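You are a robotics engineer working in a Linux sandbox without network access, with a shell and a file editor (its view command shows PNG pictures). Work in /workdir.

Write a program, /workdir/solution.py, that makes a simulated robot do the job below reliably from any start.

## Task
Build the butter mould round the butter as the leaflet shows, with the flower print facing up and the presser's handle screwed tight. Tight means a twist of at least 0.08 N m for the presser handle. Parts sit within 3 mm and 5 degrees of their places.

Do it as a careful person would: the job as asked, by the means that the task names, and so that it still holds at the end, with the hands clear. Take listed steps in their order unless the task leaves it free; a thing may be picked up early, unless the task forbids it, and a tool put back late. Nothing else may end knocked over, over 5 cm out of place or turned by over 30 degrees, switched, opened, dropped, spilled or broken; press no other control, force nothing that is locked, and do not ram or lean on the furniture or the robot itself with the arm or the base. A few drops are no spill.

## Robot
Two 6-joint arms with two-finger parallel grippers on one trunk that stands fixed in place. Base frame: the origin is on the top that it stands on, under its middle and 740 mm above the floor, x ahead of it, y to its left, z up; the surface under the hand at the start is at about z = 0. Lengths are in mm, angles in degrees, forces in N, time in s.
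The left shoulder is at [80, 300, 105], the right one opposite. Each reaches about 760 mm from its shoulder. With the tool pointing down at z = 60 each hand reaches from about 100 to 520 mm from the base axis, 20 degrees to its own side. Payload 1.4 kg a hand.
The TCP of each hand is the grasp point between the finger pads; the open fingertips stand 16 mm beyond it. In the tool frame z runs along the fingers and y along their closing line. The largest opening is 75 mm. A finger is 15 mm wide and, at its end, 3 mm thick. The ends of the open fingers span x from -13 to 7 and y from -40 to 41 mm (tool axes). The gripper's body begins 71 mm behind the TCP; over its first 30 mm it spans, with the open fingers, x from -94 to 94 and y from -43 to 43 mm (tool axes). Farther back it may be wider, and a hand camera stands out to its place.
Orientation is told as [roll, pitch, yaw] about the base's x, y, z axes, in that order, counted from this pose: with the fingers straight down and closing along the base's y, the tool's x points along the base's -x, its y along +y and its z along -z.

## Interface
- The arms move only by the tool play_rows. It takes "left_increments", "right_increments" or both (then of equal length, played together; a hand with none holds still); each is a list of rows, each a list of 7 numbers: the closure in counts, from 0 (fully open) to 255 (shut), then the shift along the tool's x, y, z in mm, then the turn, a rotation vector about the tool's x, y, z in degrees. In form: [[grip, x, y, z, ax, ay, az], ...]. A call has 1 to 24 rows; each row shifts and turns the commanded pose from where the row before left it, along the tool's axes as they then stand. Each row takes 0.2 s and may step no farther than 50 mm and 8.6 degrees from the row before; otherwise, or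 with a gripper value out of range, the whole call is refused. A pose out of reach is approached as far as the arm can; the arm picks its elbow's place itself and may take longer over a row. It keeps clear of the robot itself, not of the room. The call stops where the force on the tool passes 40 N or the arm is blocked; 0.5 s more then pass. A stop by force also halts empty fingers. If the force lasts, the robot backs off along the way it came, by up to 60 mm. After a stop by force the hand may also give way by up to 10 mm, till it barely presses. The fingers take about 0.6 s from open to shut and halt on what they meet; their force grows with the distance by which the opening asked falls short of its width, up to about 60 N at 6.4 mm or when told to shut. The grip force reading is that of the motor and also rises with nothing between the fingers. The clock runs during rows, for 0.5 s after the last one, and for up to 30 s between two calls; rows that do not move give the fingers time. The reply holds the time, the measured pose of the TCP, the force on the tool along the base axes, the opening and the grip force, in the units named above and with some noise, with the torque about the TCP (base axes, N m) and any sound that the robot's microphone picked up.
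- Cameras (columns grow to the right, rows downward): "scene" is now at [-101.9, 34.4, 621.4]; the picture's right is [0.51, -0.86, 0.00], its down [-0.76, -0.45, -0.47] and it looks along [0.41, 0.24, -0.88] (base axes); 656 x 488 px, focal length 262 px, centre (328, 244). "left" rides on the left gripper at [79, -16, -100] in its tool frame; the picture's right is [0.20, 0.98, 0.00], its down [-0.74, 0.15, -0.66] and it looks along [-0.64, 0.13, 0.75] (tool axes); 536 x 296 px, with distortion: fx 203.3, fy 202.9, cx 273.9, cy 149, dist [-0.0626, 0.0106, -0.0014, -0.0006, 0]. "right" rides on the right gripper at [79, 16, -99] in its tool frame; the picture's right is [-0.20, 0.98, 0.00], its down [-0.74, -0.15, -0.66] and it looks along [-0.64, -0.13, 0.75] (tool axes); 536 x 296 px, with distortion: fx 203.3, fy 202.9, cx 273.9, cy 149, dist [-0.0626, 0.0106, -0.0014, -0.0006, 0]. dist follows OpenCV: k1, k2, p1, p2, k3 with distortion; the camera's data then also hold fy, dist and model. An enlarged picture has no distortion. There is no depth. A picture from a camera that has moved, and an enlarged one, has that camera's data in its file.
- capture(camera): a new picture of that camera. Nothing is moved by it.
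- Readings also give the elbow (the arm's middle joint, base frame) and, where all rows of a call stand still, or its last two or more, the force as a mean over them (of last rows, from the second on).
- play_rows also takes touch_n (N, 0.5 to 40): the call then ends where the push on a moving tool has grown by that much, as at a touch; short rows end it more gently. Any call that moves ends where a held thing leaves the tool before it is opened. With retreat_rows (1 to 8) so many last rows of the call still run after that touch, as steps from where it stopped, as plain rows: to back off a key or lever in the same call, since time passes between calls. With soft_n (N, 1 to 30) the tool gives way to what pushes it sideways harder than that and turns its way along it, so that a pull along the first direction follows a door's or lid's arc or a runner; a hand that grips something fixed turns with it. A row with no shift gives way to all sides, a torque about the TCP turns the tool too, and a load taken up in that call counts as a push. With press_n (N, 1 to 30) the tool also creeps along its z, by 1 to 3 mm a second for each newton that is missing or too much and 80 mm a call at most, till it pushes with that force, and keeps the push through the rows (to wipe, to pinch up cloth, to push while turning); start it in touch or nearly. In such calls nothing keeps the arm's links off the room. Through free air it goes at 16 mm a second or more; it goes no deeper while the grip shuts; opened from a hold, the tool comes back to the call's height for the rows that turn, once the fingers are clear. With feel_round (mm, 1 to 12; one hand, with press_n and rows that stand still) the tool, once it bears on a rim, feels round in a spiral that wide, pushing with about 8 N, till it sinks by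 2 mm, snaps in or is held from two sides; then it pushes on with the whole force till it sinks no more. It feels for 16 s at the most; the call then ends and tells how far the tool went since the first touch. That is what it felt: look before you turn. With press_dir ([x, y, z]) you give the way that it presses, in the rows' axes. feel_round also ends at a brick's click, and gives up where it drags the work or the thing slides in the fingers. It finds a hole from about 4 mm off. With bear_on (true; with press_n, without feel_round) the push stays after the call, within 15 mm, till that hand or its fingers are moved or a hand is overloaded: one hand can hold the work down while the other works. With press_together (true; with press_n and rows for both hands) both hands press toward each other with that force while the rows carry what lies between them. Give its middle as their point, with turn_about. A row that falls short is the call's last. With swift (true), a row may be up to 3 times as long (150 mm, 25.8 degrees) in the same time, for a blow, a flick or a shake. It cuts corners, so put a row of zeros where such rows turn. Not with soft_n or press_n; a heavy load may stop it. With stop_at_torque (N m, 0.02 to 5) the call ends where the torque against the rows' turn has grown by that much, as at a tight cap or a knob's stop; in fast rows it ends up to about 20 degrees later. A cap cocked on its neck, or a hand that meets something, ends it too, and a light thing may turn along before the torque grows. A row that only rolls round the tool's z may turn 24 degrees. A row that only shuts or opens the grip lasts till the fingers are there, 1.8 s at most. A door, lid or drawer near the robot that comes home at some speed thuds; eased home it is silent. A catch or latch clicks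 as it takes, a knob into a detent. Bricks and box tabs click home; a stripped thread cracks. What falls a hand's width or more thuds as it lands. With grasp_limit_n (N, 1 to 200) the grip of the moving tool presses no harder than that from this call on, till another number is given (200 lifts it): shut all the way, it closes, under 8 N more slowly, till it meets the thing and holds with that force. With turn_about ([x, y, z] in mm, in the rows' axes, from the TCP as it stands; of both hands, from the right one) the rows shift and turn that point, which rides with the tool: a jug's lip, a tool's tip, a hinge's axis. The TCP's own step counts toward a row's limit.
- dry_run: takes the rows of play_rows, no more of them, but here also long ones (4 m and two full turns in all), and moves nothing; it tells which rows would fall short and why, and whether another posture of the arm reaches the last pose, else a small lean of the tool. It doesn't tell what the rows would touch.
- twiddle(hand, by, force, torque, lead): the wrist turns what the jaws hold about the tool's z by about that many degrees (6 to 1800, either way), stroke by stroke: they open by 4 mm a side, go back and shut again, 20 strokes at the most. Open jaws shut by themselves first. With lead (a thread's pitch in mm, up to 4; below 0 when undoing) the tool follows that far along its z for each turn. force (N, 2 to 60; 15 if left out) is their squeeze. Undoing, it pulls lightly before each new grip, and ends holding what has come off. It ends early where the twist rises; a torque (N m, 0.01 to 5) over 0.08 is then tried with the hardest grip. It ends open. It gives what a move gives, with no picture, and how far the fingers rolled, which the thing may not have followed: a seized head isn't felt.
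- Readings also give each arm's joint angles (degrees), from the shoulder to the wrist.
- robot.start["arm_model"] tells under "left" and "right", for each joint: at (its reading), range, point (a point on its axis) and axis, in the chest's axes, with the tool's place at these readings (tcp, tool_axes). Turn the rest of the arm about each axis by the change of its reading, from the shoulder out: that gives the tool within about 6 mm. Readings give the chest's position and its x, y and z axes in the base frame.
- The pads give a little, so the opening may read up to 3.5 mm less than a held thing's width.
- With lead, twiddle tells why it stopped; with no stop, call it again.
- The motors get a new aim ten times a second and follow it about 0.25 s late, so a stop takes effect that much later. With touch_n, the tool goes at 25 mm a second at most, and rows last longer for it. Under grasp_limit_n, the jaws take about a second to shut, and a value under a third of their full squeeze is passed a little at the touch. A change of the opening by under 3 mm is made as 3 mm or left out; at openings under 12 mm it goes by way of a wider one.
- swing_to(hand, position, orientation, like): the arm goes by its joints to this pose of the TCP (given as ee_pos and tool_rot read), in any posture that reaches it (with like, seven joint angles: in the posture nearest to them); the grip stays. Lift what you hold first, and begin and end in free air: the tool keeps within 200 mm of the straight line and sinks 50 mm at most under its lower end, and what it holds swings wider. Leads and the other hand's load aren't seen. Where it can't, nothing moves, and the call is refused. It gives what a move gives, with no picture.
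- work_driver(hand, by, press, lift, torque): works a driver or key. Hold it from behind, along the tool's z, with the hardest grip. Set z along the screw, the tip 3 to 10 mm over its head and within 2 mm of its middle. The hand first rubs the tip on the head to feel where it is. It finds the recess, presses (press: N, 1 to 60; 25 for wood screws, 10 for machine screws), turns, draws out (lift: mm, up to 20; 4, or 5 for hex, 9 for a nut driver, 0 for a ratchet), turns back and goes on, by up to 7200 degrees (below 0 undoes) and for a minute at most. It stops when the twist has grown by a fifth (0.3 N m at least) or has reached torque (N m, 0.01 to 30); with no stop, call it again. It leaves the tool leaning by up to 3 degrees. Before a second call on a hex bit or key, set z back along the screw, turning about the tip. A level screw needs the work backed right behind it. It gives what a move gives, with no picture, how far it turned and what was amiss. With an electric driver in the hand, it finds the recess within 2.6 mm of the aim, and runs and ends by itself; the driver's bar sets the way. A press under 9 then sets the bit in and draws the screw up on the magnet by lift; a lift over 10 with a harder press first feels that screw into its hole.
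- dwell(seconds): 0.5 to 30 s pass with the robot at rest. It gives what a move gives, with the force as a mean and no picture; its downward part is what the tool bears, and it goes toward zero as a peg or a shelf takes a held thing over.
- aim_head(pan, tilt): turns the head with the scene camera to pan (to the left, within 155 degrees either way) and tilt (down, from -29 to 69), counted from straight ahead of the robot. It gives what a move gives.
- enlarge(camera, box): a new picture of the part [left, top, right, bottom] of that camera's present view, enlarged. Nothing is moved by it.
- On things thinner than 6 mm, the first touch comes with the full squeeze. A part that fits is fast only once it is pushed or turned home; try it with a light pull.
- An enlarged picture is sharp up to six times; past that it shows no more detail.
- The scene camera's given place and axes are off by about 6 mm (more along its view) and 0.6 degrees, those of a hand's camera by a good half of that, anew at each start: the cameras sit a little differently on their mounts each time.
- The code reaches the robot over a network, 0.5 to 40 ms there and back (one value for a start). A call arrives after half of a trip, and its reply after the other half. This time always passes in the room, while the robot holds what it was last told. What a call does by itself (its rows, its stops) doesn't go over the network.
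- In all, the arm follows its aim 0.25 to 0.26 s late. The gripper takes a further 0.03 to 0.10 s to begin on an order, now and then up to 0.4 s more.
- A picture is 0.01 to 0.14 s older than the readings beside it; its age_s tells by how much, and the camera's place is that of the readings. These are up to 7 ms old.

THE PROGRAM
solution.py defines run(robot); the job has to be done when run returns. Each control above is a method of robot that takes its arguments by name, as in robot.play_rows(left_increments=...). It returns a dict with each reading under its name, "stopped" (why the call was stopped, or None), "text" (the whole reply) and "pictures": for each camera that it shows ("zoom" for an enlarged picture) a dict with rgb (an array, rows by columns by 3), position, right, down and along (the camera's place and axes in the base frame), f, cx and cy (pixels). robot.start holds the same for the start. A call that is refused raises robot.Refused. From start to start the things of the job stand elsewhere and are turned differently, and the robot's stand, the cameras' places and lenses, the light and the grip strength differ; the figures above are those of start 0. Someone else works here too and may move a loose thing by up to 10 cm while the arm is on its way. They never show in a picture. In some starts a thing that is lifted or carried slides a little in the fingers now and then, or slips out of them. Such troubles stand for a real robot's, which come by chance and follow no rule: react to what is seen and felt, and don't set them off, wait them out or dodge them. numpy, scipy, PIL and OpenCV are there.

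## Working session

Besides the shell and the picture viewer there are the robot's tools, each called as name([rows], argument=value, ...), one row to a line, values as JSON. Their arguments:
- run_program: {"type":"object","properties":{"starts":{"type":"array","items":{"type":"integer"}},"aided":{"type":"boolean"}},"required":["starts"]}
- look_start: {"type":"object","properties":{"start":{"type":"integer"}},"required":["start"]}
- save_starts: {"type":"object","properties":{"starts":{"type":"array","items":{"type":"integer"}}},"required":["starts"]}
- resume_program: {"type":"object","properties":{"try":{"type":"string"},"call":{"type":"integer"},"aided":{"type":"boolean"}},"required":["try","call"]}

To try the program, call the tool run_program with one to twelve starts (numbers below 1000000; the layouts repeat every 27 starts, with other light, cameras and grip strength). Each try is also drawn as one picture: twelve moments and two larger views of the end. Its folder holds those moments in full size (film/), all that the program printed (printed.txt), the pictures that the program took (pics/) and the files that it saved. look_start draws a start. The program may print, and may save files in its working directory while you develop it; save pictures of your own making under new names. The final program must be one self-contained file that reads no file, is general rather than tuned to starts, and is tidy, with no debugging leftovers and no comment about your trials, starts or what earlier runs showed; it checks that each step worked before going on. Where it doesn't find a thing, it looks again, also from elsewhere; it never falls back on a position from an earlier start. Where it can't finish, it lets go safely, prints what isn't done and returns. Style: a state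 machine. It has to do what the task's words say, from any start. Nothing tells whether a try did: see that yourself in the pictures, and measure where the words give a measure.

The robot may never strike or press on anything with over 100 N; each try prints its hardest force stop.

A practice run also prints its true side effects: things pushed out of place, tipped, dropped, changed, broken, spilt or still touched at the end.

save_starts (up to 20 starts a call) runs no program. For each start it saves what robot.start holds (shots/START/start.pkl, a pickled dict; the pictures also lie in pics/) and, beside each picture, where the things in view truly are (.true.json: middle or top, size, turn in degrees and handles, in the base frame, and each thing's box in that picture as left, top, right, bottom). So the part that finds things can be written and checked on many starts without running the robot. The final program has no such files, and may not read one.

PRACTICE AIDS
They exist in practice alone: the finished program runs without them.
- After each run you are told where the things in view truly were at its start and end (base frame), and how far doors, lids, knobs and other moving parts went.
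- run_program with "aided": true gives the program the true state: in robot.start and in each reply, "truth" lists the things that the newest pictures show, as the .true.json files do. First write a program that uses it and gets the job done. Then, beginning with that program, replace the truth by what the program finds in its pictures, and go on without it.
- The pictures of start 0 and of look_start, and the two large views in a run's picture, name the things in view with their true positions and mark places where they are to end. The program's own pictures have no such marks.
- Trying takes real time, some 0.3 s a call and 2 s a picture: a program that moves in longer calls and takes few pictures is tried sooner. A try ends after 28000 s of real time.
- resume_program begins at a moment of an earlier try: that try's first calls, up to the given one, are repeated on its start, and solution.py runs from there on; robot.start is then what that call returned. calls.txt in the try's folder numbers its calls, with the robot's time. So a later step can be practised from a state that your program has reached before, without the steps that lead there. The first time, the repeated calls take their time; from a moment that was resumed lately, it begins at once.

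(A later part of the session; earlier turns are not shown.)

```bash
cd /workdir; cat src/world.py src/parts.py; cat sm.sh f.sh tmp/bt.py
```

```text
# ---------------------------------------------------------------- what is known of arms, cameras and things

Sighting = namedtuple("Sighting", "support weakest amount move surprise H before after")
UNSHARP = spread([0.12, 0.12, 0.12, 0.08, 0.08, 0.08])
SLACK = np.array([1.2, 1.2, 1.2, 0.3, 0.3, 0.3])


def kind_of(name):
    return name.split()[0]


class World:
    """A tree of poses, each in its parent's axes, that one Kalman filter estimates together."""

    def __init__(self, arms, start):
        self.arms, self.value, self.parent, self.slot = arms, {}, {}, {}
        self.cov = np.zeros((0, 0))
        self.seen_at = {side: arm.q for side, arm in arms.items()}
        self.put("head", np.eye(4), spread(np.zeros(6)))
        self.put("scene camera", np.eye(4), spread([4, 4, 8, 0.45, 0.45, 0.45]), "head")
        for side in arms:
            self.add_arm(side, inv(tool_pose(start, side)) @ camera_pose(start["pictures"][side]))

    def add_arm(self, side, lens):
        """Joints read off by some degrees, in such a way that the tool's position reads about true where it starts."""
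        self.put(side + " stand", np.eye(4), spread([4, 4, 4, 0.2, 0.2, 0.1], pose(None, MOUNT[side])))
        self.put(side + " joints", np.zeros(6), spread([1, 1, 1, 4, 2, 3.5]), side + " stand")
        self.put(side, np.eye(4), spread(SLACK), side + " joints")
        self.put(side + " camera", lens, spread([2, 2, 2, 0.3, 0.3, 0.3]), side)
        q, mix = self.arms[side].q, np.eye(len(self.cov))
        mix[self.slot[side + " stand"], self.slot[side + " joints"]][:3] = (forward(side, q) - forward(side, q + np.eye(6)))[:, :3, 3].T
        self.cov = mix @ self.cov @ mix.T

    def put(self, name, value, cov, parent=None):
        if name not in self.slot:
            self.slot[name] = slice(len(self.cov), len(self.cov) + 6)
            self.cov = np.pad(self.cov, (0, 6))
        at = self.slot[name]
        self.cov[at], self.cov[:, at] = 0, 0
        self.cov[at, at], self.value[name], self.parent[name] = cov, value, parent

    def loosen(self, name, cov):
        self.cov[self.slot[name], self.slot[name]] += cov

    def saved(self):
        return self.value.copy(), self.parent.copy(), self.cov.copy(), self.seen_at.copy()

    def restore(self, saved):
        self.value, self.parent, cov, self.seen_at = (part.copy() for part in saved)
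        self.cov = np.pad(cov, (0, len(self.cov) - len(cov)))

    def forget(self, name):
        for child in self.children(name):
            self.forget(child)
        self.value.pop(name, None)

    def children(self, name):
        return [n for n in self.value if self.parent[n] == name]

    def things(self):
        return [n for n in self.value if kind_of(n) in BULK]

    def drift(self, side):
        """The part of an arm's error that its joint offsets miss changes as the arm moves."""
        travel = np.linalg.norm(self.arms[side].q - self.seen_at[side])
        if travel > 0.15:
            kept, at = np.exp(-travel / 90 - 0.02), self.slot[side]
            self.value[side] = twist(untwist(self.value[side]) * kept)
            self.cov[at] *= kept
            self.cov[:, at] *= kept
            self.loosen(side, spread(SLACK) * (1 - kept ** 2))
            self.seen_at[side] = self.arms[side].q

    def local(self, name):
        if name.endswith("joints"):
            return forward(kind_of(name), self.arms[kind_of(name)].q + self.value[name])
        if name in self.arms:
            self.drift(name)
        return self.value[name]

    def pose(self, name):
        return np.eye(4) if name is None else self.pose(self.parent[name]) @ self.local(name)

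    def leverage(self, name):
        """How a small change of each estimate moves this frame, in its own axes."""
        if name is None:
            return np.zeros((6, len(self.cov)))
        back, own = inv(self.local(name)), np.eye(6)
        if name.endswith("joints"):
            side = kind_of(name)
            own = np.array([untwist(back @ T) * 100 for T in forward(side, self.arms[side].q + self.value[name] + own / 100)]).T
        H = adjoint(back) @ self.leverage(self.parent[name])
        H[:, self.slot[name]] += own
        return H

    def joints_for(self, side, T):
        """The joint readings at which the tool truly has this pose, or these."""
        return inverse(side, inv(self.value[side + " stand"]) @ T @ inv(self.local(side))) - self.value[side + " joints"]

    def tool_at(self, side, q):
        return self.value[side + " stand"] @ forward(side, q + self.value[side + " joints"]) @ self.local(side)

    def shape(self, name):
        return make_hand(self.arms[name].reading("opening")) if name in self.arms else SHAPES[kind_of(name)]

    def limbs(self):
        """Boxes round the mast and the arms, down to the hands' motors and cameras."""
        boxes = [(MAST, (-22, 22, -22, 22, 0, 550))]
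        for side, arm in self.arms.items():
            upper, fore, link, tool = (self.value[side + " stand"] @ T for T in frames(side, arm.q + self.value[side + " joints"]))
            bracket = tool @ turn("z", -11.4 * np.sign(MOUNT[side][1]))
            boxes += [(shift(*MOUNT[side]) @ turn("z", arm.q[0]), (-42, 60, -42, 42, -105, 38)), (upper, (-34, 34, -34, 34, 0, UPPER)),
                      (upper, (-45, 50, -50, 50, UPPER - 70, UPPER + 45)), (fore, (-75, 40, -45, 45, 0, FORE + 35)),
                      (link, (-100, 45, -45, 45, -30, LINK + 35)), (tool, (-80, -8, -36, 36, -200, -85)),
                      (bracket, (-8, 80, -9, 9, -120, -98)), (bracket, (70, 104, -16, 16, -126, -90))]
        return boxes

    def limb_corners(self):
        return [apply(T, grid(*np.reshape(box, (3, 2)))) for T, box in self.limbs()]

    def surroundings(self, view, leaving):
        """All that may hide a thing in this view or lie behind it."""
        names = [n for n in [*self.things(), *self.arms] if n not in leaving]
        shapes = [self.shape(n).moved(self.pose(n)) for n in names]
        if view.camera == "scene camera":
            shapes += [Shape().solid(box_planes(box), "hand").moved(T) for T, box in self.limbs()]
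        return Shape.joined(shapes)

    def sight(self, view, name, tries=3, along=()):
        """Fit a thing, and others along with it as one piece, to a picture, without believing it yet."""
        view.T, T = self.pose(view.camera), self.pose(name)
        H = self.leverage(name) - adjoint(inv(T) @ view.T) @ self.leverage(view.camera)
        before = H @ self.cov @ H.T + UNSHARP
        shape = Shape.joined([self.shape(name), *(self.shape(n).moved(inv(T) @ self.pose(n)) for n in along)])
        found = fit(shape, T, before, view, self.surroundings(view, [name, *along]), tries)
        move = untwist(inv(T) @ found.T)
        return Sighting(found.support, found.weakest, found.amount, move, move @ np.linalg.solve(before, move), H, before, found.cov)

    def believe(self, s):
        gain = np.linalg.solve(s.before, s.H @ self.cov).T
        self.cov -= gain @ (s.before - s.after) @ gain.T
        self.cov = (self.cov + self.cov.T) / 2
        change = gain @ s.move
        for name, value in self.value.items():
            step = change[self.slot[name]]
            self.value[name] = value + step if name.endswith("joints") else value @ twist(step)


# ---------------------------------------------------------------- the things of the job

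def make_base():
    shape = Shape().block("base", (-130, 130, -70, 70, 0, 25), bevel=0.1,
                          hollows=[(-100.5, 100.5, y - 6.5, y + 6.5, 17, 25) for y in (-32, 32)])
    for x in (-42, 42):
        shape.lathe("brass", [(3.45, 25), (3.45, 30), (1.9, 32)], (x, 0), 12)
    return shape


def make_plate():
    shape = Shape().block("pale", (-54, 54, -25, 25, 0, 12))
    for x in (-42, 42):
        shape.marking(circle(x, 0, 4.3), 12, "hollow", "pale")
    return shape


def make_hand(opening):
    shape = Shape()
    for s in (-1, 1):
        tip, knuckle, root = ([[x0, s * (opening / 2 + y0), z], [x1, s * (opening / 2 + y0), z],
                               [x1, s * (opening / 2 + y1), z], [x0, s * (opening / 2 + y1), z]]
                              for z, x0, x1, y0, y1 in FINGER)
        shape.prism("hand", tip, knuckle).prism("hand", knuckle, root)
        shape.lines([[tip[1], tip[2], UP, [1, 0, 0]]], False)
    return shape.solid(box_planes((-94, 6, -28 - opening / 2, 28 + opening / 2, -85, -55)), "hand")


FINGER = [(16, -6, 6.5, 0, 2.75), (-9.8, -25.3, 6.5, 0, 7.3), (-56, -73.6, 7.2, 4.9, 26)]
HANDLE_PROFILE = [(14, 0), (14, 16), (18, 30), (18, 40), (13, 48), (6, 51)]
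SHAPES = {
    "base": make_base(),
    "plate": make_plate(),
    "butter": Shape().rounded("butter", (-52, 52, -23.5, 23.5, 0, 48), 4),
    "side": Shape().block("pale", (-100, 100, -6, 6, 0, 76), cuts=[(x - 7.5, x + 7.5, -6, 6, 68, 76) for x in (-83, 83)],
                          hollows=[(x - 6.2, x + 6.2, -6, -2.2, 0, 76) for x in (-61.3, 61.3)]),
    "end": Shape().block("pale", (-29, 29, -5.7, 5.7, 0, 68)),
    "yoke": Shape().block("dark", (-51, 51, -7, 7, 0, 42), cuts=[(-39, 39, -7, 7, 0, 22)]),
    "presser": Shape().block("pale", (-54, 54, -25, 25, 0, 15)).lathe("brass", [(6, 15), (6, 26.5), (4.5, 29)]),
    "handle": Shape().lathe("dark", HANDLE_PROFILE, facets=32),
    "rack": Shape().block("dark", (-90, 90, -66, 66, 0, 22), cuts=[(-90, 90, y - 7, y + 7, 8, 22) for y in (-46, 0, 46)]),
    "saucer": Shape().block("white", (-75, 75, -45, 45, 0, 12), cuts=[(-70, 70, -40, 40, 4, 12)], bevel=0.5),
    "crock": Shape().lathe("dark", [(80, 0), (110, 110), (100, 193)]),
    "bowl": Shape().lathe("white", [(80, 0), (150, 85)]),
    "leaflet": Shape().solid(prism_planes(*([[-210, y, z], [210, y, z], [210, -96, z], [-210, -96, z]]
                                            for y, z in ((96, 0), (-39, 265)))), "white"),
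}
# Half length, half width, height and the radius by which the outline is rounded out.
BULK = {"base": (130, 70, 25, 0), "plate": (54, 25, 12, 0), "butter": (52, 23.5, 48, 0), "side": (100, 6, 76, 0),
        "end": (29, 5.7, 68, 0), "yoke": (51, 7, 42, 0), "presser": (54, 25, 15, 0), "handle": (0, 0, 51, 18),
        "rack": (90, 66, 22, 0), "saucer": (75, 45, 12, 0), "crock": (0, 0, 200, 120), "bowl": (0, 0, 85, 154),
        "leaflet": (215, 100, 265, 0)}
IN_RACK = {"side 1": flat(0, 46, 0, 8), "side 2": flat(0, 0, 0, 8), "end 1": flat(-47, -46, 0, 8), "end 2": flat(47, -46, 0, 8)}
PLACES = {"plate": shift(z=25), "butter": shift(z=37), "side A": flat(0, 32, 0, 17), "side B": flat(0, -32, 180, 17),
          "end A": flat(61.3, 0, 90, 25), "end B": flat(-61.3, 0, 90, 25), "yoke A": flat(83, 0, 90, 63),
          "yoke B": flat(-83, 0, 90, 63), "presser": shift(z=85), "handle": shift(z=100)}
SPINS = {"side": [0], "handle": range(0, 360, 15)}
LYING = shift(z=17) @ turn("y", 82) @ shift(z=-25.5)
USUAL_REST = {"base": shift(z=3), "butter": shift(z=2), "handle": LYING}


def nearest_place(kind, T):
    """The place in the mould, either way round, that is nearest to this pose."""
    places = [P @ turn("z", spin) for goal, P in PLACES.items() if goal.startswith(kind) for spin in SPINS.get(kind, [0, 180])]
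    return min(places, key=lambda P: np.linalg.norm(untwist(inv(P) @ T)))


def corners(kind):
    """Points whose hull is the thing."""
    if kind in ("crock", "bowl", "handle"):
        return SHAPES[kind].edges[:, 0]
    if kind == "leaflet":
        return np.r_[grid([-210, 210], [96], [0]), grid([-210, 210], [-39], [265])]
    x, y, z, _ = BULK[kind]
    return grid([-x, x], [-y, y], [0, z])


def levelled(kind, T):
    """The pose T brought over the origin, with the thing's longer way along x."""
    points = apply(T, corners(kind))[:, :2]
    middle = points.mean(0)
    x, y = np.linalg.svd(points - middle, full_matrices=False)[2][0]
    return inv(flat(*middle, np.degrees(np.arctan2(y, x)))) @ T


def centre(kind):
    return shift(z=BULK[kind][2] / 2)


def toppled(kind):
    """The ways in which a part can rest on the table other than upright."""
    turns = {"side": [("x", 90), ("x", -90)], "end": [("x", 90)], "yoke": [("x", 90), ("y", 90)], "handle": []}.get(kind, [("y", 90)])
    poses = [turn(*t) @ inv(centre(kind)) for t in turns]
    return [shift(z=-apply(T, corners(kind))[:, 2].min()) @ T for T in poses] or [LYING]
#!/bin/bash
# sm.sh RUN... : one summary per run
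for r in "$@"; do for d in runs/$r*; do echo "## ${d#runs/}: $(grep -c "pushed [1-3]" $d/log.txt) wig; $(grep ' LEG ' $d/log.txt | awk '{printf "%s%s ", substr($4,1,2), ($0 ~ /None/ ? "~" : "")}')"; grep 'SETBACK\|STOPPED\|SOUND\|TEXT\|Error' $d/log.txt | sed 's/  */ /g; s/\[ /[/g' | awk '{k=$0; sub(/^ *[0-9]+ [0-9]+/,"",k); if(k!=p) print $1 k; p=k}' | cut -c1-130 | head -${N:-8}; done; done
#!/bin/bash
# f.sh RUN from to PATTERN [width]
echo "# $1"; grep -v ' travel \| == \| dry ' runs/$1/log.txt | awk -v a=$2 -v b=$3 '($1+0>=a && $1+0<=b)' | sed 's/  */ /g; s/\[ /[/g; s/np.float64//g' | grep "$4" | cut -c1-${5:-150}
# history of a part's true offset in the base's axes: bt.py KIND RUN
import sys,re,glob,numpy as np
kind=sys.argv[1]
for d in sorted(glob.glob(f'/workdir/runs/{sys.argv[2]}*')):
    base=None; out=[]; st=''; last=None
    for l in open(d+'/log.txt'):
        w=l.split()
        if len(w)>3 and w[2]=='==': st=w[3][:4]+(':'+w[4][:2] if len(w)>4 else '')
        if ' TRUTH ' in l:
            for m in re.findall(r"(\w+)\((-?\d+),(-?\d+),(-?\d+) y(-?\d+) t(\d+)\)",l):
                v=list(map(int,m[1:]))
                if m[0]=='base': base=v
                if m[0]==kind and base and abs(v[2]-{'butter':64,'presser':103}[kind])<2:
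                    a=np.radians(base[3]); dx,dy=v[0]-base[0],v[1]-base[1]; o=np.array([dx*np.cos(a)+dy*np.sin(a),-dx*np.sin(a)+dy*np.cos(a)])
                    if np.hypot(*o)<15 and (last is None or np.hypot(*(o-last))>1.2): out.append('%s %s(%.1f,%.1f)'%(w[0],st,*o)); last=o
    print(d.split('start')[-1],*out[:8])
```

```bash
cd /workdir; cat src/harness.py; python3 tmp/bt.py butter 040; python3 tmp/bt.py presser 040; ls runs | tail -14
```

```text
# ================================================================ development harness
import pickle, os, time, traceback
np.set_printoptions(precision=2, suppress=True, linewidth=200)
LOG = open("log.txt", "w")
os.makedirs("ov", exist_ok=True); os.makedirs("ck", exist_ok=True)
class Counted:
    def __init__(s, robot, n=0): s._r, s.n, s.t = robot, n, 0
    def __getattr__(s, k):
        v = getattr(s._r, k)
        if k in ("start", "Refused"): return v
        def call(**kw):
            s.n += 1; r = v(**kw); s.t = r.get("time_s", s.t)
            if r.get("stopped"): trace("STOPPED", k, r["stopped"])
            if "out of reach" in r.get("text", ""): trace("STOPPED reach", r["text"].split("out of reach")[1][:150].replace("\n", " "))
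            snd = r.get("sound") or r.get("sounds")
            if snd: trace("SOUND", snd)
            elif any(w in r.get("text", "") for w in ("hear", "sound", "thud", "click", "crack")): trace("TEXT", r["text"][-300:])
            if "truth" in r: log_truth(r["truth"])
            return r
        return call
KNOWN = []
SHORT = {"butter mould base": "base", "flower print plate": "plate", "chilled butter block": "butter", "grooved side board": "side", "end board": "end", "clamping yoke": "yoke", "presser plate": "presser", "presser handle": "handle"}
def log_truth(things):
    things = things["things"] if isinstance(things, dict) else things
    now = [(SHORT.get(t["name"], t["name"]), *map(int, t["centre"]), int(t["yaw"]), int(t["tilt"])) for t in things]
    new = [t for t in now if t not in KNOWN]
    names = [t[0] for t in now]
    KNOWN[:] = [t for t in KNOWN if t not in now and names.count(t[0]) < (2 if t[0] in ("side", "end", "yoke") else 1)][-30:] + now
    if new: trace(" TRUTH", *["%s(%d,%d,%d y%d t%d)" % t for t in new])
ROBOT = None
def trace(*a):
    print(f"{ROBOT.n:4d} {ROBOT.t:5.0f}", *[f"{x:.2f}" if isinstance(x, (float, np.floating)) else x for x in a], file=LOG, flush=True)
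def show(job, view, label, num=None):
    if isinstance(view, list):
        for k, v in enumerate(view): show(job, v, label, ROBOT.n - len(view) + 1 + k)
        return compare(job, label)
    num = num or ROBOT.n
    w = job.world; view.T = w.pose(view.camera); k = 1.5
    im = cv2.resize(view.rgb, None, fx=k, fy=k, interpolation=cv2.INTER_CUBIC)
    names = [n for n in w.things() if n not in SCENERY and np.linalg.norm(w.pose(n)[:3, 3] - view.T[:3, 3]) < (450 if view.camera != "scene camera" else 2000)]
    for n in names + ([kind_of(view.camera)] if label == "fingers" else []):
        s = Samples(w.shape(n), w.pose(n), view, w.surroundings(view, [n]), 7.0)
        if not len(s.edge): continue
        off, tr = s.offsets(w.pose(n), 2.5)
        for p, o, t in zip(s.pixels, off, tr):
            c = (0, 255, 0) if abs(o) < 0.8 and t > .3 else ((0, 200, 255) if t > .3 else (255, 0, 255))
            cv2.circle(im, tuple(np.round(((p + .5) * k - .5) * 16).astype(int).tolist()), 14, c, -1, cv2.LINE_AA, 4)
    cv2.putText(im, f"{num} {label}", (4, 16), 0, 0.55, (255, 255, 0), 2)
    cv2.imwrite(f"ov/{num:04d}.jpg", im[..., ::-1], [cv2.IMWRITE_JPEG_QUALITY, 88])
def compare(job, label):
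    base = [t for t in KNOWN if t[0] == "base"]; name = job.leg.name
    if base and job.leg.goal and name in job.world.value:
        B = job.world.pose("base"); yaw = yaw_of(B) + wrap(base[-1][4] - yaw_of(B), 180)
        est = apply(inv(B) @ job.world.pose(name), [0, 0, 14.5 if name == "presser" else BULK[kind_of(name)][2] / 2])
        d = [(est - apply(inv(flat(*base[-1][1:3], yaw, 3)), t[1:4]), t[5]) for t in KNOWN if t[0] == kind_of(name)]
        if d: e, tilt = min(d[-2:], key=lambda x: np.linalg.norm(x[0])); trace("  ERR", label, kind_of(name), e, "tilt", float(np.degrees(np.arccos(min(job.world.pose(name)[2, 2], 1)))), tilt)
class Saver(pickle.Pickler):
    def persistent_id(s, o):
        if o is ROBOT: return "ROBOT"
        if isinstance(o, type) and globals().get(o.__name__) is o: return o.__name__
class Loader(pickle.Unpickler):
    def persistent_load(s, k): return globals()[k]
def mark(job, state):
    trace("==", state.__name__, job.leg.name if job.leg else "")
    for v in [job.eyes.table, *job.eyes.lens.values()]:
        if v is not None: v.slopes = {}
    if job.eyes.table is not None: job.eyes.table.maps = {k: job.eyes.table.maps[k] for k in ("table", "top")}; job.eyes.table.colour = None
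    for v in job.eyes.lens.values(): v.colour = v.rgb = None
    for a in job.arms.values(): a.reply = {k: v for k, v in a.reply.items() if k != "pictures"}
    if state.__name__ in CHECKPOINTS:
        with open(f"ck/{ROBOT.n:04d}.pkl", "wb") as f: Saver(f).dump((job, state.__name__, ROBOT.n))
CHECKPOINTS = ("choose", "line_up", "push", "screw", "check", "grasp", "give_up", "carry", "recover", "regrip")
def run(robot):
    global ROBOT
    ROBOT = Counted(robot); t0 = time.time()
    try:
        if RESUME:
            job, state, ROBOT.n = Loader(open(RESUME, "rb")).load()
            job.run(getattr(job, ENTER or state))
        else:
            job = Job(ROBOT); job.run(job.wake)
    except Exception:
        trace(traceback.format_exc()); print(traceback.format_exc()[-600:])
    trace("END real", time.time() - t0, "cpu", time.process_time())
50 95 rele:bu(-0.6,-1.3)
52 123 line:bu(0.6,1.3) 131 line:bu(-1.0,-0.3) 176 line:si(0.3,-1.0) 221 line:si(-0.3,1.0)
54 138 line:bu(-1.1,0.8) 139 line:bu(-3.1,0.5) 153 rele:bu(-2.3,1.7) 200 line:bu(-1.0,-0.2) 245 push:si(-2.1,0.7) 560 rele:si(-1.0,-0.2)
57 90 line:bu(-1.4,1.8) 99 rele:bu(-3.3,1.4) 136 gras:bu(-2.2,0.6) 144 line:bu(-5.3,1.0) 151 line:bu(-0.2,1.0) 596 rele:pr(-0.8,-1.2)
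58 99 line:bu(1.4,-3.3) 104 line:bu(-0.2,-1.0)
62 133 line:bu(-0.2,-2.0) 636 rele:pr(0.2,2.0) 901 scre:ha(-4.7,3.4) 903 scre:ha(-3.8,2.3)
69 91 line:bu(-0.9,-0.4) 114 rele:bu(-0.4,0.9)
74 99 line:bu(0.4,3.1) 110 rele:bu(0.4,0.9) 750 scre:ha(-0.1,2.2)
77 110 line:bu(0.0,0.0)
79 124 line:bu(0.6,1.3) 126 line:bu(0.0,0.0) 205 line:si(-0.6,1.9)
80 94 rele:bu(0.4,0.9)
85 94 line:bu(-0.4,-2.0) 475 rele:pr(-1.8,1.4) 476 rele:pr(-1.4,3.3)
50 571 rele:pr(-0.9,-0.3) 657 scre:ha(0.9,0.3) 666 regr:ha(2.5,-1.2) 669 scre:ha(0.3,-0.9) 673 scre:ha(-0.9,-0.3) 691 regr:ha(-2.5,1.2) 692 scre:ha(-1.3,0.6) 693 scre:ha(0.0,0.0)
52 604 rele:pr(0.3,-1.0) 686 scre:ha(2.2,-0.3) 704 scre:ha(1.6,-1.6) 706 scre:ha(2.8,-2.2) 723 scre:ha(0.6,-1.9) 724 scre:ha(1.3,-0.6) 727 scre:ha(0.6,-1.9) 729 scre:ha(1.3,-0.6)
54
57 596 rele:pr(-1.0,-0.2) 676 scre:ha(-0.2,1.0) 685 regr:ha(1.6,2.3) 686 scre:ha(0.8,1.2) 690 scre:ha(0.2,-1.0) 720 scre:ha(-1.8,-1.4) 725 scre:ha(-1.0,-0.2) 738 scre:ha(1.0,0.2)
58 577 rele:pr(-1.2,-0.8) 690 scre:ha(0.0,0.0) 700 regr:ha(0.8,-1.2) 709 scre:ha(-1.2,-0.8) 740 scre:ha(0.8,-1.2) 753 scre:ha(-0.4,-2.0) 760 scre:ha(-1.2,-0.8) 775 regr:ha(-1.6,-2.8)
62 636 rele:pr(-0.1,-1.0) 637 rele:pr(-0.6,4.1) 638 rele:pr(-0.0,-0.0) 726 scre:ha(0.2,2.0) 733 scre:ha(1.1,0.9) 749 scre:ha(2.0,-0.2) 780 scre:ha(-0.9,1.1) 789 regr:ha(-0.0,-0.0)
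69 460 rele:pr(0.0,0.0) 564 scre:ha(-1.3,0.5) 591 scre:ha(-1.8,-0.8) 595 scre:ha(-1.3,0.5) 622 scre:ha(-1.8,-0.8) 623 scre:ha(-1.3,0.5) 627 scre:ha(0.0,0.0) 640 scre:ha(-1.8,-0.8)
74 540 rele:pr(0.4,0.9) 618 push:ha(-1.3,-0.5) 630 scre:ha(0.0,0.0) 632 scre:ha(1.3,0.5) 633 scre:ha(1.0,-2.7) 644 scre:ha(0.5,-1.3) 647 scre:ha(1.3,0.5) 650 scre:ha(0.0,0.0)
77 554 rele:pr(0.0,0.0) 640 scre:ha(1.9,0.7) 651 scre:ha(1.3,-0.6) 653 scre:ha(0.0,0.0) 659 scre:ha(-1.3,0.6) 702 scre:ha(0.6,1.3) 703 scre:ha(-1.3,0.6) 709 scre:ha(-0.7,1.9)
79 502 rele:pr(0.0,0.0) 584 scre:ha(0.6,1.3) 596 scre:ha(1.9,0.6) 603 scre:ha(0.6,1.3) 606 scre:ha(1.9,0.6) 619 scre:ha(1.3,-0.6) 625 scre:ha(-1.0,-0.3) 626 scre:ha(0.3,-1.0)
80 448 push:pr(0.0,0.0) 592 push:ha(-1.8,0.8) 620 scre:ha(1.3,0.5) 626 scre:ha(-1.3,-0.5) 640 scre:ha(-0.5,1.3) 645 scre:ha(1.3,0.5) 653 scre:ha(-0.5,1.3) 655 scre:ha(-1.3,-0.5)
85 475 rele:pr(-1.2,-0.8) 476 rele:pr(-1.2,4.3) 477 rele:pr(-1.6,2.3) 578 push:ha(-0.8,1.2) 586 scre:ha(-1.2,-0.8) 589 scre:ha(-3.0,5.7) 591 scre:ha(-2.8,1.6) 598 scre:ha(-1.2,-0.8)
039_start116
039_start123
040_start50
040_start52
040_start54
040_start57
040_start58
040_start62
040_start69
040_start74
040_start77
040_start79
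040_start80
040_start85
```

```bash
cd /workdir; cat src/plan.py
```

```text
# ---------------------------------------------------------------- planning grips and paths

Grip = namedtuple("Grip", "T width slack depth drop cost")
Node = namedtuple("Node", "goal T entry skew")
Leg = namedtuple("Leg", "name side grip spin goal place cost")
# The heights over its place at which a part has to find its way into, or on to, something.
GATES = {"plate": [7], "butter": [-1.5], "side": [8], "end": [68], "yoke": [30, 8], "presser": [8], "handle": [14]}
# The height of the line about which a part may be tipped on its way in, and by how many degrees at each height.
SKEW_IN = {"yoke": (22, [0, 8, 20], [6, 12, 22]), "end": (0, [30, 55, 68], [0, 3, 7])}
SKEW_OUT = {"yoke": (36, [0], [25]), "butter": (24, [0, 30], [10, 20]), "plate": (6, [0, 10], [4, 12]),
            "presser": (8, [0, 10], [4, 12]), "side": (70, [0], [5]), "end": (62, [0], [5])}
CLEAR = 8.0


def hand_balls(side, opening):
    """Balls (x, y, z, radius) that fill the hand, in the tool's axes; the first are the points of the fingers' ends."""
    half, eye = opening / 2, -17 if side == "left" else 17
    tips = [(x, s * (half + y), z, 0) for z, back, front, inner, outer in np.linspace(FINGER[0], FINGER[1], TIPS // 8)
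            for x in (back, front) for y in (inner, outer) for s in (-1, 1)]
    bones = [(x, s * (half + y), z, r) for z, back, y, r in ((-25, -33, 7.5, 9), (-45, -52, 13, 14))
             for x in np.linspace(back, -2, 4) for s in (-1, 1)]
    body = [(x, y, -71, 21) for x in (-78, -44, -10) for y in (-max(half + 12, 28), 0, max(half + 12, 28))]
    rest = [(-44, 0, z, 38) for z in (-110, -150, -190)] + [(85, eye, -112, 25), (55, eye, -112, 18), (20, 0, -112, 18)]
    return np.array(tips + bones + body + rest, float)


TIPS = 64
HAND = len(hand_balls("left", 0))
UNDERSIDE = np.array([(-78, 0, -71, 21), (-44, 0, -110, 38), (87, 0, -107, 25), (-33, 0, -25, 9)], float)
ARM_BALLS = [np.array(b, float) for b in ([(0, 0, 264, 55), (0, 0, 190, 45)], [(-20, 0, z, 50) for z in (50, 120, 190, 252)],
                                          [(0, 0, 35, 42), (-30, 0, 74, 40), (-65, 0, 74, 40)])]


def pinch(top, width, depth, drop=0.0, xs=(0,), yaws=(0,), cost=0.0):
    """Grips at many leans about the closing line, with the fingertips this deep below a top face; they let go at the height drop."""
    grips = []
    for lean in range(-45, 66, 5):
        a = np.radians(lean)
        low = max(z * np.cos(a) + u * np.sin(a) for u, z in ((6.5, 6), (-6, 6), (-25, -20)))
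        grips += [Grip(top @ shift(x, 0, low - depth) @ turn("z", yaw) @ turn("y", 180 - lean) @ shift(z=-10),
                       width, min(18, 75 - width), depth, drop, cost + (lean / 45) ** 2) for x in xs for yaw in yaws]
    return grips


TOP = {kind: shift(z=bulk[2]) for kind, bulk in BULK.items()}
GRIPS = {
    "plate": pinch(TOP["plate"], 50, 9.5) + pinch(TOP["plate"], 50, 9.5, xs=(-42, -21, 21, 42), cost=1.0),
    "butter": pinch(TOP["butter"], 47, 32),
    "side": pinch(TOP["side"], 12, 20, 1, (-75, 0, 75), (0, 180)) + pinch(TOP["side"], 12, 24, 1, (-88, 88), (0, 180), 1.5)
    + pinch(TOP["side"], 12, 9, 5, yaws=(0, 180), cost=9.0),
    "end": pinch(TOP["end"], 11.4, 6.5, 0.5) + pinch(TOP["end"], 11.4, 6.5, 0.5, (-13, 13), cost=1.0)
    + pinch(TOP["end"], 11.4, 10, 9.5, cost=6.0) + pinch(TOP["end"], 58, 11, 14.5, yaws=(90,), cost=10.0),
    "yoke": pinch(TOP["yoke"], 14, 12, 1) + pinch(TOP["yoke"], 14, 12, 3, (-40, 40), cost=1.0),
    "presser": pinch(TOP["presser"], 50, 10, 5) + pinch(TOP["presser"], 50, 10, 5, (-42, -21, 21, 42), cost=1.0),
    "handle": [Grip(shift(z=35) @ turn("y", 180 - lean) @ shift(z=-6), 36, 18, 26, 0, (lean / 120) ** 2) for lean in range(-130, 131, 5)],
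}


def fits(kind, grip):
    """Whether the open hand keeps clear of the part itself."""
    balls, planes = hand_balls("left", grip.width + 6), SHAPES[kind].planes
    return ((planes[..., :3] @ apply(grip.T, balls[:, :3]).T - planes[..., 3:]).max(1) > 0.7 * balls[:, 3] + 1).all()


def righting_grips(kind):
    """Grips from all sides, to stand a fallen part up; a side board that lies flat is too wide for all but those on a corner tooth."""
    x, y, z, _ = BULK[kind]
    middle, half = (shift(z=32), [51, 7, 10]) if kind == "yoke" else (centre(kind), [x, y, z / 2])
    grips = []
    for R in Rotation.create_group("O").as_matrix().round() if kind not in ("butter", "handle") else []:
        along, across, up = np.abs(R.T @ half)
        if across < 31:
            xs = np.unique(np.clip([12 - along, 24 - along, 0, along - 24, along - 12], -max(along - 12, 0), max(along - 12, 0)))
            grips += pinch(middle @ pose(R) @ shift(z=up), 2 * across, min(2 * up - 2.2, 16), np.inf, xs, cost=1.0)[::2]
        if kind == "side" and R[0, 1] and R[1, 2]:
            for end in (-95.25, 95.25):
                for grip in pinch(shift(end, 0, 72) @ pose(R) @ shift(z=6), 9.5, 10, np.inf, cost=3.0):
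                    outward = (grip._replace(T=shift(z=d) @ grip.T, slack=10) for d in np.arange(3, 7.6, 0.5))
                    grips += itertools.islice((g for g in outward if fits(kind, g)), 1)
    return [grip for grip in grips if fits(kind, grip)]


def way_in(kind, part, hold):
    """The direction from which the fingers slide on to a part, and how far they go past its outline."""
    tool = part @ hold
    tilt = tool[..., 2, 1:2]
    way = UP - tilt * tool[..., :3, 1] - 0.15 * np.abs(tilt) * tool[..., :3, 2]
    way = (way / np.linalg.norm(way, axis=-1, keepdims=True))[..., None]
    tips = apply(tool, [(6.5, 0, 16), (-6, 0, 16), (-25, 0, -10)])
    return way[..., 0], (apply(part, corners(kind)[::1 + 12 * (kind == "handle")]) @ way).max((-2, -1)) - (tips @ way).min((-2, -1))


def skin(kind):
    """Balls that cover a carried thing."""
    x, y, z, r = BULK[kind]
    points = grid(np.linspace(-x, x, int(x / 8) + 1), np.linspace(-y, y, int(y / 12) + 1 + (y > 0)), [r, z / 2, z - r])
    return np.c_[points, np.full(len(points), r)]


class Solids:
    """Boxes with rounded outlines, each given as a pose and a bulk."""

    def __init__(self, solids):
        self.frames = np.array([inv(T) for T, _ in solids], np.float32)
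        self.sizes = np.array([size for _, size in solids], np.float32)

    def gaps(self, centres):
        """From each point to the nearest solid."""
        p = centres.reshape(-1, 3).astype(np.float32) @ np.swapaxes(self.frames[:, :3, :3], 1, 2) + self.frames[:, None, :3, 3]
        x, y, z, r = self.sizes.T[..., None]
        u, v = np.abs(p[..., 0]) - x, np.abs(p[..., 1]) - y
        aside = np.hypot(np.maximum(u, 0), np.maximum(v, 0)) + np.minimum(np.maximum(u, v), 0) - r
        over = np.abs(p[..., 2] - z / 2) - z / 2
        gap = np.hypot(np.maximum(aside, 0), np.maximum(over, 0)) + np.minimum(np.maximum(aside, over), 0)
        return gap.min(0).reshape(centres.shape[:-1])


def body(less):
    """The arms' feet and shoulders and the mast, as the robot keeps clear of them, less a margin."""
    solids = [(shift(*at[:2]), size) for at in MOUNT.values() for size in ((0, 71, 62, 45), (0, 0, 145, 47))]
    solids += [(np.eye(4), (0, 0, 52, 57)), (np.eye(4), (0, 0, 125, 37)), (shift(41) @ turn("y", -21), (0, 0, 700, 23 + less))]
    return [(T, (x, y, z - less, r - less)) for T, (x, y, z, r) in solids]


BODY = Solids(body(0))


def from_upper_arm(upper, centres):
    own = (centres - upper[..., None, :3, 3]) @ upper[..., :3, :3]
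    own[..., 2] -= np.clip(own[..., 2], 0, UPPER)
    return np.linalg.norm(own, axis=-1)


def own_gap(side, qs, balls):
    """How near the arm comes to where the robot, going by its readings, stops it short of its own body."""
    *links, tool = frames(side, qs)
    centres = apply(tool, balls[:HAND, :3])
    gaps = [np.minimum(BODY.gaps(centres), from_upper_arm(links[0], centres) - 48) - 0.65 * balls[:HAND, 3]]
    gaps += [BODY.gaps(apply(T, b[:, :3])) - 0.7 * b[:, 3] for T, b in zip(links[1:], ARM_BALLS[1:])]
    return np.concatenate(gaps, -1).min(-1)


class Room(Solids):
    """Everything that an arm has to keep clear of."""

    def __init__(self, world, leaving=()):
        self.world = world
        solids = [(world.pose(n), BULK[kind_of(n)]) for n in world.things()
                  if n not in leaving and kind_of(n) != "leaflet" and world.parent[n] not in MOUNT]
        if "leaflet" in world.value:
            solids.append((world.pose("leaflet") @ shift(y=96) @ turn("x", 27) @ shift(y=-40), (215, 50, 305, 0)))
        if "presser" in world.things() and "presser" not in leaving and world.parent["presser"] not in MOUNT:
            solids.append((world.pose("presser"), (0, 0, 29, 6)))
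        super().__init__(solids + body(10) + [(shift(z=-1000), (2000, 2000, 1000, 0))])

    def clearance(self, side, qs, balls):
        """For sets of joint readings: the gap of each of these balls in the tool's axes, then that of the arm, and last the own gap."""
        *links, _ = frames(side, qs + self.world.value[side + " joints"])
        centres = apply(self.world.tool_at(side, qs), balls[:, :3])
        gaps = np.minimum(self.gaps(centres), from_upper_arm(links[0], centres) - 35) - balls[:, 3]
        arm = np.concatenate([self.gaps(apply(T, b[:, :3])) - b[:, 3] for T, b in zip(links, ARM_BALLS)], -1)
        return np.c_[gaps, arm.min(-1), own_gap(side, qs, balls) - 3]


def strain(q):
    """The cost of a posture: nothing in the midst of the joints' ranges, without bound near their ends."""
    room = leeway(q, 6)
    return np.where(room > 1.5, np.minimum(8 / np.maximum(room, 1), 8) ** 1.5 * 0.5, np.inf)


def leaning(world, side, T, pivot, step, room, daring=0.0):
    """Joint readings for the tool's pose T, leaned outward about a point as far as the wrist needs it."""
    outward = flat(*pivot[:2], np.degrees(np.arctan2(*(pivot - MOUNT[side])[1::-1])), pivot[2])
    qs = world.joints_for(side, outward @ turn("y", -step * np.arange(24)) @ inv(outward) @ T)
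    return qs[np.argmax(np.minimum(leeway(qs, daring), room))]


def above(world, side, T, height):
    """Joint readings that hold the tool this much higher."""
    return leaning(world, side, shift(z=height) @ T, T[:3, 3] + height * UP, 3.0, 4.0)


def entering(world, side, skew, T, hold, height):
    """Joint readings, and their cost, that hold a part this much above the pose T, tipped as far as reach asks and fit allows."""
    pivot, heights, limits = skew or (0, [0], [0])
    skews = np.linspace(-1, 1, 21 if skew else 1) * np.interp(height, heights, limits)
    tools = shift(z=height) @ T @ shift(z=pivot) @ turn("x", skews) @ shift(z=-pivot) @ hold
    qs = world.joints_for(side, tools)
    costs = strain(qs) + np.abs(skews) / 3
    if np.isfinite(costs.min()):
        return qs[costs.argmin()], costs.min()
    return leaning(world, side, tools[leeway(qs).argmax()], T[:3, 3] + height * UP, 0.25, 1.5, 6.0), np.inf


def find_path(world, side, start, end, balls):
    """Joint stops that lead from start to end clear of everything, by way of raised or folded postures if need be."""
    room = Room(world)
    ends = room.clearance(side, np.array([start, end]), balls).min(0)

    def detours(q):
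        T = world.tool_at(side, q)
        raised = [above(world, side, T, h) for h in (25, 60, 130)]
        return [[], raised[:1], raised[:2], raised, raised[:2] + [folded(q)]]

    known = {}

    def cost(a, b):
        key = (*a, *b)
        if key not in known:
            qs = between(a, b, 2.5)
            gaps = room.clearance(side, qs, balls)
            steps = np.linalg.norm(np.diff(world.tool_at(side, qs)[:, :3, 3], axis=0), axis=1)
            tight = np.clip(1 - gaps.min(1) / 35, 0, 2) ** 2
            barred = (gaps < np.minimum(CLEAR, ends - 1.0)).any() or leeway(qs[1:]).min() < min(1, leeway(start), leeway(end)) - 1
            known[key] = steps.sum() + np.abs(b - a).max() * 3 + 12 * steps @ (tight[1:] + tight[:-1]) + 1e5 * barred
        return known[key]

    arrivals = detours(end)
    paths = [[start, *out, *back[::-1], end] for out in detours(start) for back in arrivals]
    price, path = min(((sum(map(cost, p, p[1:])), p) for p in paths), key=lambda pair: pair[0])
    return path[1:] if price < 1e5 else None


def lookout(world, sides, place, aside):
    """The arm, and its joint readings, whose camera best sees this place from above."""
    options = []
    for side in sides:
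        heading = np.degrees(np.arctan2(*(place - MOUNT[side])[1::-1]))
        qs = np.pad(grid(heading + np.arange(-30, 31, 10), np.arange(-40, 55, 5), np.arange(45, 135, 5)), ((0, 0), (0, 3))) + [0, 0, 0, 82, 0, 0]
        miss = np.linalg.norm(apply(world.tool_at(side, qs), [[-30, aside, 170]])[:, 0] - place, axis=1)
        miss += 1e3 * ((Room(world).clearance(side, qs, hand_balls(side, 75)).min(1) < 20) | (leeway(qs) < 2))
        miss += 3 * np.maximum(150 - world.tool_at(side, qs)[:, 2, 3], 0)
        options.append((miss.min(), side, qs[miss.argmin()]))
    return min(options)[1:]


def about(axis, degrees):
    return shift(*axis) @ turn("z", degrees) @ shift(*-axis)


def screw_sweep(world, side, tools, axis, margin=3):
    """How many degrees the tool can be turned clockwise round an upright axis."""
    fine = leeway(world.joints_for(side, about(axis, -np.arange(0, 141, 10)) @ tools[..., None, :, :])) > margin
    return 10 * np.cumprod(fine, -1).sum(-1) - 10


def entry_of(world, name):
    """How far a part has to be lifted to come free."""
    return {"rack": 14, "base": GATES[kind_of(name)][0], "presser": 14}.get(world.parent[name], 4)


class Router:
    """Finds the cheapest way to bring a part to a goal: in one grip, or by setting it down to grip it anew."""

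    def __init__(self, world, name, goals, failed, held, righting):
        self.world, self.name, self.kind, self.goals, self.failed = world, name, kind_of(name), goals, failed
        self.grips = GRIPS[self.kind] + (righting_grips(self.kind) if righting else []) + ([held] if held else [])
        self.holds, self.drops, self.prices = (np.array([getattr(g, field) for g in self.grips]) for field in ("T", "drop", "cost"))
        self.rests = [np.eye(4)] + (toppled(self.kind) if righting or self.kind == "handle" else [])
        self.spins = turn("z", np.array(SPINS.get(self.kind, [0, 180]), float))
        self.room = Room(world, [name])
        self.nodes = [Node(None, world.pose(name), entry_of(world, name), SKEW_OUT.get(self.kind))]
        self.nodes += [Node(goal, T, GATES[self.kind][0], SKEW_IN.get(self.kind)) for goal, T in goals.items()]
        self.costs = np.array([self.reach(node) for node in self.nodes])
        self.checked = set()
        if held:
            start = 0, 0, list(MOUNT).index(world.parent[name]), len(self.grips) - 1
            self.costs[0] = np.inf
            self.costs[start] = 0
            self.checked.add(start)

    def reach(self, node):
        """Costs by the arms' reach alone, for each spin, arm and grip."""
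        goal, T, entry, skew = node
        costs = np.full((len(self.spins), 2, len(self.grips)), np.inf, np.float32)
        parts = (T @ self.spins)[:, None]
        tools = parts @ self.holds
        rise = np.maximum(entry + CLEAR, way_in(self.kind, parts, self.holds)[1] + 5 + (self.drops if goal else 0))
        lowest = (tools[..., 2, :3] @ UNDERSIDE[:, :3].T - UNDERSIDE[:, 3]).min(-1) + tools[..., 2, 3]
        usable = (np.abs(tools[..., 2, 1]) < (0.9 if node is self.nodes[0] and self.kind != "handle" else 0.3)) & (lowest > 0) & (rise < 150)
        for s, side in enumerate(MOUNT):
            near = usable & (np.linalg.norm(tools[..., :2, 3] - MOUNT[side][:2], axis=-1) < 700)
            lifted = tools[near]
            lifted[:, 2, 3] += rise[near]
            costs[:, s][near] = np.maximum(*(strain(self.world.joints_for(side, tool)) for tool in (tools[near], lifted)))
            for k, g in np.argwhere(near & (costs[:, s] > 0.5) & np.isfinite(self.drops)) if skew else []:
                costs[k, s, g] = max(entering(self.world, side, skew, parts[k, 0], self.holds[g], h)[1] for h in (0, rise[k, g]))
            if goal == "handle":
                onward = screw_sweep(self.world, side, shift(z=entry) @ tools, T[:3, 3])
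                costs[:, s] += np.where(onward >= 40, 3 - np.minimum(onward, 120) / 40 + 30 * (1 + tools[..., 2, 2]), np.inf)
            costs[:, s] += 8 * tools[..., 2, 1] ** 2 + self.prices / 2
        return costs

    def check(self, n, k, s, g):
        """Add the cost of coming close to other things, to the robot's body, and to postures that have failed."""
        (goal, T, entry, skew), grip, side = self.nodes[n], self.grips[g], list(MOUNT)[s]
        part, skew = T @ self.spins[k], skew if np.isfinite(grip.drop) else None
        way, sunk = way_in(self.kind, part, grip.T)
        low = grip.drop if goal else 0
        qs = [entering(self.world, side, skew, shift(*h * (way - UP)) @ part, grip.T, h)[0]
              for h in np.linspace(low, max(entry + CLEAR, low + sunk + 5), 3)]
        qs.append(above(self.world, side, shift(*sunk * way) @ part @ grip.T, 60))
        gaps = self.room.clearance(side, np.array(qs), hand_balls(side, grip.width + (6 if goal else grip.slack)))
        tips, rest, own = gaps[:3, :TIPS].min(), gaps[:3, TIPS:-1].min(), gaps[:, -1].min()
        barred = tips < (3 if goal and self.kind == "side" else 0.9) or rest < -6 or own < -3
        shun = sum(2.5 * np.exp(-np.sum((q - qs[0]) ** 2) / 200) for arm, q in self.failed if arm == side)
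        self.costs[n, k, s, g] += np.inf if barred else 2 * max(0, 1 - rest / 15) ** 2 + max(0, -rest) + 0.4 * max(0, 15 - own) + shun
        self.checked.add((n, k, s, g))

    def add_rests(self, free):
        """Offer places on the table where the part may be set down."""
        for step in np.argwhere(np.isfinite(self.costs)).tolist():
            if tuple(step) not in self.checked:
                self.check(*step)
        spots = []
        for rest in self.rests if np.isfinite(self.costs[0]).any() else []:
            x, y, _ = np.ptp(apply(rest, corners(self.kind)), axis=0) / 2
            ring = np.c_[circle(0, 0, max(x, 40) + 20, 12), np.full(12, 60)]
            area = grid(np.linspace(-x - 15, x + 15, 9), np.linspace(-y - 25, y + 25, 5), [0])
            period = 360 // len(self.spins) if rest[2, 2] > 0.9 else 360
            for place in grid(np.arange(120, 560, 45), np.arange(-630, 631, 45), range(0, period, 45 if self.kind == "handle" else 30)):
                T = flat(*place)
                if self.room.gaps(apply(T, area) + 22 * UP).min() > 15 and free(apply(T, area)):
                    spots.append((Node(None, T @ rest, 4, None), 1 - self.room.gaps(apply(T, ring)).min() / 60))
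        spots = [spots[i] for i in np.random.default_rng(0).permutation(len(spots))[:1000]]
        self.nodes += [node for node, _ in spots]
        self.costs = np.array([*self.costs, *(self.reach(node) + 0.5 * crowding for node, crowding in spots)])

    def route(self, busy, most):
        """The first leg of the best route of at most so many legs."""
        first_rest = 1 + len(self.goals)
        for _ in range(400):
            costs = self.costs.min(1).reshape(len(self.nodes), -1)
            left = np.where(np.arange(len(self.nodes)) < first_rest, 0.0, np.inf).astype(np.float32)
            left[0], stages = np.inf, []
            for _ in range(most):
                onward = costs + left[:, None]
                carry = onward.min(0)
                stages.append((onward, costs + carry))
                left[first_rest:] = stages[-1][1][first_rest:].min(1) + 3.0
            total = costs[0] + carry + np.repeat([0 if side == busy else 0.4 for side in MOUNT], len(self.grips))
            if not np.isfinite(total.min()):
                return None
            steps, n, hold = [], 0, total.argmin()
            for stage in range(most - 1, -1, -1):
                s, g = divmod(hold, len(self.grips))
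                steps += [(m, self.costs[m, :, s, g].argmin(), s, g) for m in (n, stages[stage][0][:, hold].argmin())]
                n = steps[-1][0]
                if n < first_rest:
                    break
                hold = stages[stage - 1][1][n].argmin()
            unchecked = set(steps) - self.checked
            if not unchecked:
                (_, k, s, g), (n, j, _, _) = steps[:2]
                goal, T = self.nodes[n][:2]
                place = T @ self.spins[j] @ inv(self.spins[k])
                return Leg(self.name, list(MOUNT)[s], self.grips[g], self.spins[k], goal, place, total.min())
            for step in unchecked:
                self.check(*step)
        return None


def choose_leg(world, names, goals, busy, free, failed, held=None):
    """The next move for any of these like parts toward any of these goals; the simplest routes are tried first."""
    legs = []
    for most, righting, enough in ((1, False, 6), (3, False, 18), (4, True, np.inf)):
        for name in names:
            router = Router(world, name, goals, failed, held, righting)
            if most > 1:
                router.add_rests(free)
            legs += filter(None, [router.route(busy, most)])
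        if any(leg.cost < enough for leg in legs):
            return min(legs, key=lambda leg: leg.cost)
    return None
```

```bash
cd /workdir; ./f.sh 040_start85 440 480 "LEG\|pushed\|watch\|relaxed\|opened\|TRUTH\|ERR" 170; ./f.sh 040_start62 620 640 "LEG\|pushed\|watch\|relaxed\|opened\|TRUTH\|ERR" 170
```

```text
# 040_start85
 443 532 TRUTH presser(448,-444,32 y136 t0)
 444 538 TRUTH presser(376,-156,163 y-112 t7)
 445 540 TRUTH presser(305,-94,146 y-79 t1)
 447 542 TRUTH presser(299,-51,124 y-79 t0)
 450 542 ERR watch presser [0.14 0.2 0.18] tilt 0.24 0
 450 542 watch [-0.84 -0.69 21.68 -0.08 -0.09 0.3 ] in hand [-0.12 0.11 -0.35 0.16 -0.09 -0.14]
 451 547 TRUTH presser(298,-51,119 y-79 t0)
 454 547 ERR watch presser [-0.41 -0.68 0.43] tilt 0.22 0
 454 547 watch [-0.44 -0.86 16.93 -0.03 -0.14 0.31] in hand [-0.23 0.14 -0.2 0.18 -0.08 -0.18]
 455 551 TRUTH presser(298,-51,113 y-79 t0)
 458 551 ERR watch presser [-0.4 -0.47 0.73] tilt 0.25 0
 458 551 watch [-0.42 -1.04 11.23 -0.04 -0.19 0.14] in hand [-0.24 0.16 -0.07 0.22 -0.06 -0.21]
 459 555 TRUTH presser(298,-51,112 y-79 t0)
 460 556 TRUTH presser(298,-51,114 y-79 t0)
 461 557 TRUTH presser(298,-51,115 y-79 t0)
 464 557 ERR watch presser [-0.15 -0.41 0.25] tilt 0.23 0
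 464 557 watch [-0.74 -1.11 12.75 -0.01 0.14 0.24] in hand [-0.31 0.17 -0.03 0.22 -0.12 -0.23]
 465 561 TRUTH presser(299,-51,111 y-79 t0)
 468 561 ERR watch presser [-0.31 -0.37 0.83] tilt 0.32 0
 468 561 watch [-0.31 -0.19 9.33 -0.13 -0.16 0.07] in hand [-0.35 0.18 -0.01 0.26 -0.12 -0.24]
 469 566 TRUTH presser(299,-51,106 y-79 t0)
 469 566 pushed 0 [-0.09 0.18 4.77 0.31 0.07 -0.23] [2.7, 1.6, 2.1]
 472 566 ERR watch presser [-0.22 -0.04 1.1 ] tilt 0.05 0
 472 566 watch [-0.44 -0.63 4.6 0.15 -0.07 -0.14] in hand [-0.42 0.19 -0.07 0.25 -0.03 -0.25]
 473 569 relaxed [0.14 -0.19 -0.23]
 475 572 TRUTH butter(301,-50,64 y-78 t0) side(269,-58,58 y101 t0) yoke(316,-134,87 y-79 t0) side(332,-45,58 y-79 t1) presser(299,-51,103 y-79 t0)
 475 572 opened [-0.52 -1.26 0.23] 53.60
 476 573 TRUTH butter(303,-50,64 y-79 t0) side(271,-57,58 y101 t4) end(315,-111,63 y-79 t3) yoke(320,-133,88 y-79 t0) side(334,-45,58 y-79 t4) end(291,10,63 y-79 t3) yoke
 477 574 TRUTH side(269,-58,58 y101 t0) end(313,-112,62 y-79 t0) yoke(316,-134,87 y-79 t0) side(332,-45,58 y-79 t1) end(289,9,62 y-79 t0) yoke(284,30,87 y-79 t0) presser(
 480 574 ERR check presser [-0.43 0.82 0.35] tilt 0.22 0
# 040_start62
 621 720 ERR watch presser [0.64 0.2 -0.06] tilt 0.29 0
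 621 720 watch [-0.68 -0.12 22.44 -0.07 0.23 -0.13] in hand [-2.34 -0.02 -0.28 0.02 -0.38 -0.11]
 622 725 TRUTH presser(490,173,115 y5 t0)
 625 725 ERR watch presser [0.21 -0.31 0.95] tilt 0.24 0
 625 725 watch [1.69 -0.85 13.45 -0.11 -0.08 -0.13] in hand [-2.35 -0.01 -0.37 0.09 -0.37 -0.13]
 626 729 TRUTH presser(491,172,113 y5 t0)
 629 729 ERR watch presser [0.24 0.2 0.77] tilt 0.02 0
 629 729 watch [0.69 -0.21 11.27 0.1 0.02 -0.14] in hand [-2.35 0. -0.41 0.12 -0.36 -0.13]
 630 733 TRUTH side(494,140,58 y-175 t0) presser(492,173,107 y5 t0)
 630 733 pushed 0 [-0.82 -0.66 5.49 -0.24 -0.02 0.36] [1.5, -1.2, 3.9]
 633 733 ERR watch presser [0.44 -0.3 1.1 ] tilt 0.30 0
 633 733 watch [-0.64 -0.87 5.6 -0.17 0.06 0.32] in hand [-2.41 0.01 -0.45 0.16 -0.4 -0.14]
 634 736 relaxed [0.15 0.25 1.05]
 635 738 TRUTH side(494,140,58 y-175 t1) presser(492,173,108 y5 t0)
 636 739 TRUTH plate(492,172,34 y5 t0) butter(492,170,64 y-175 t0) yoke(409,164,87 y-175 t0) presser(492,173,103 y5 t0)
 636 739 opened [-0.34 -0.7 1.32] 53.70
 637 740 TRUTH side(489,202,58 y5 t4) end(553,175,63 y-175 t3) yoke(409,161,88 y-175 t0) side(494,138,58 y-175 t4) end(431,164,63 y-175 t3) yoke(575,176,88 y5 t0) presser
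 638 741 TRUTH side(489,204,58 y5 t0) end(552,177,62 y-175 t0) yoke(409,165,87 y-175 t0) side(494,140,58 y-175 t0) end(431,166,62 y-175 t0) yoke(574,179,87 y5 t0) presser
```

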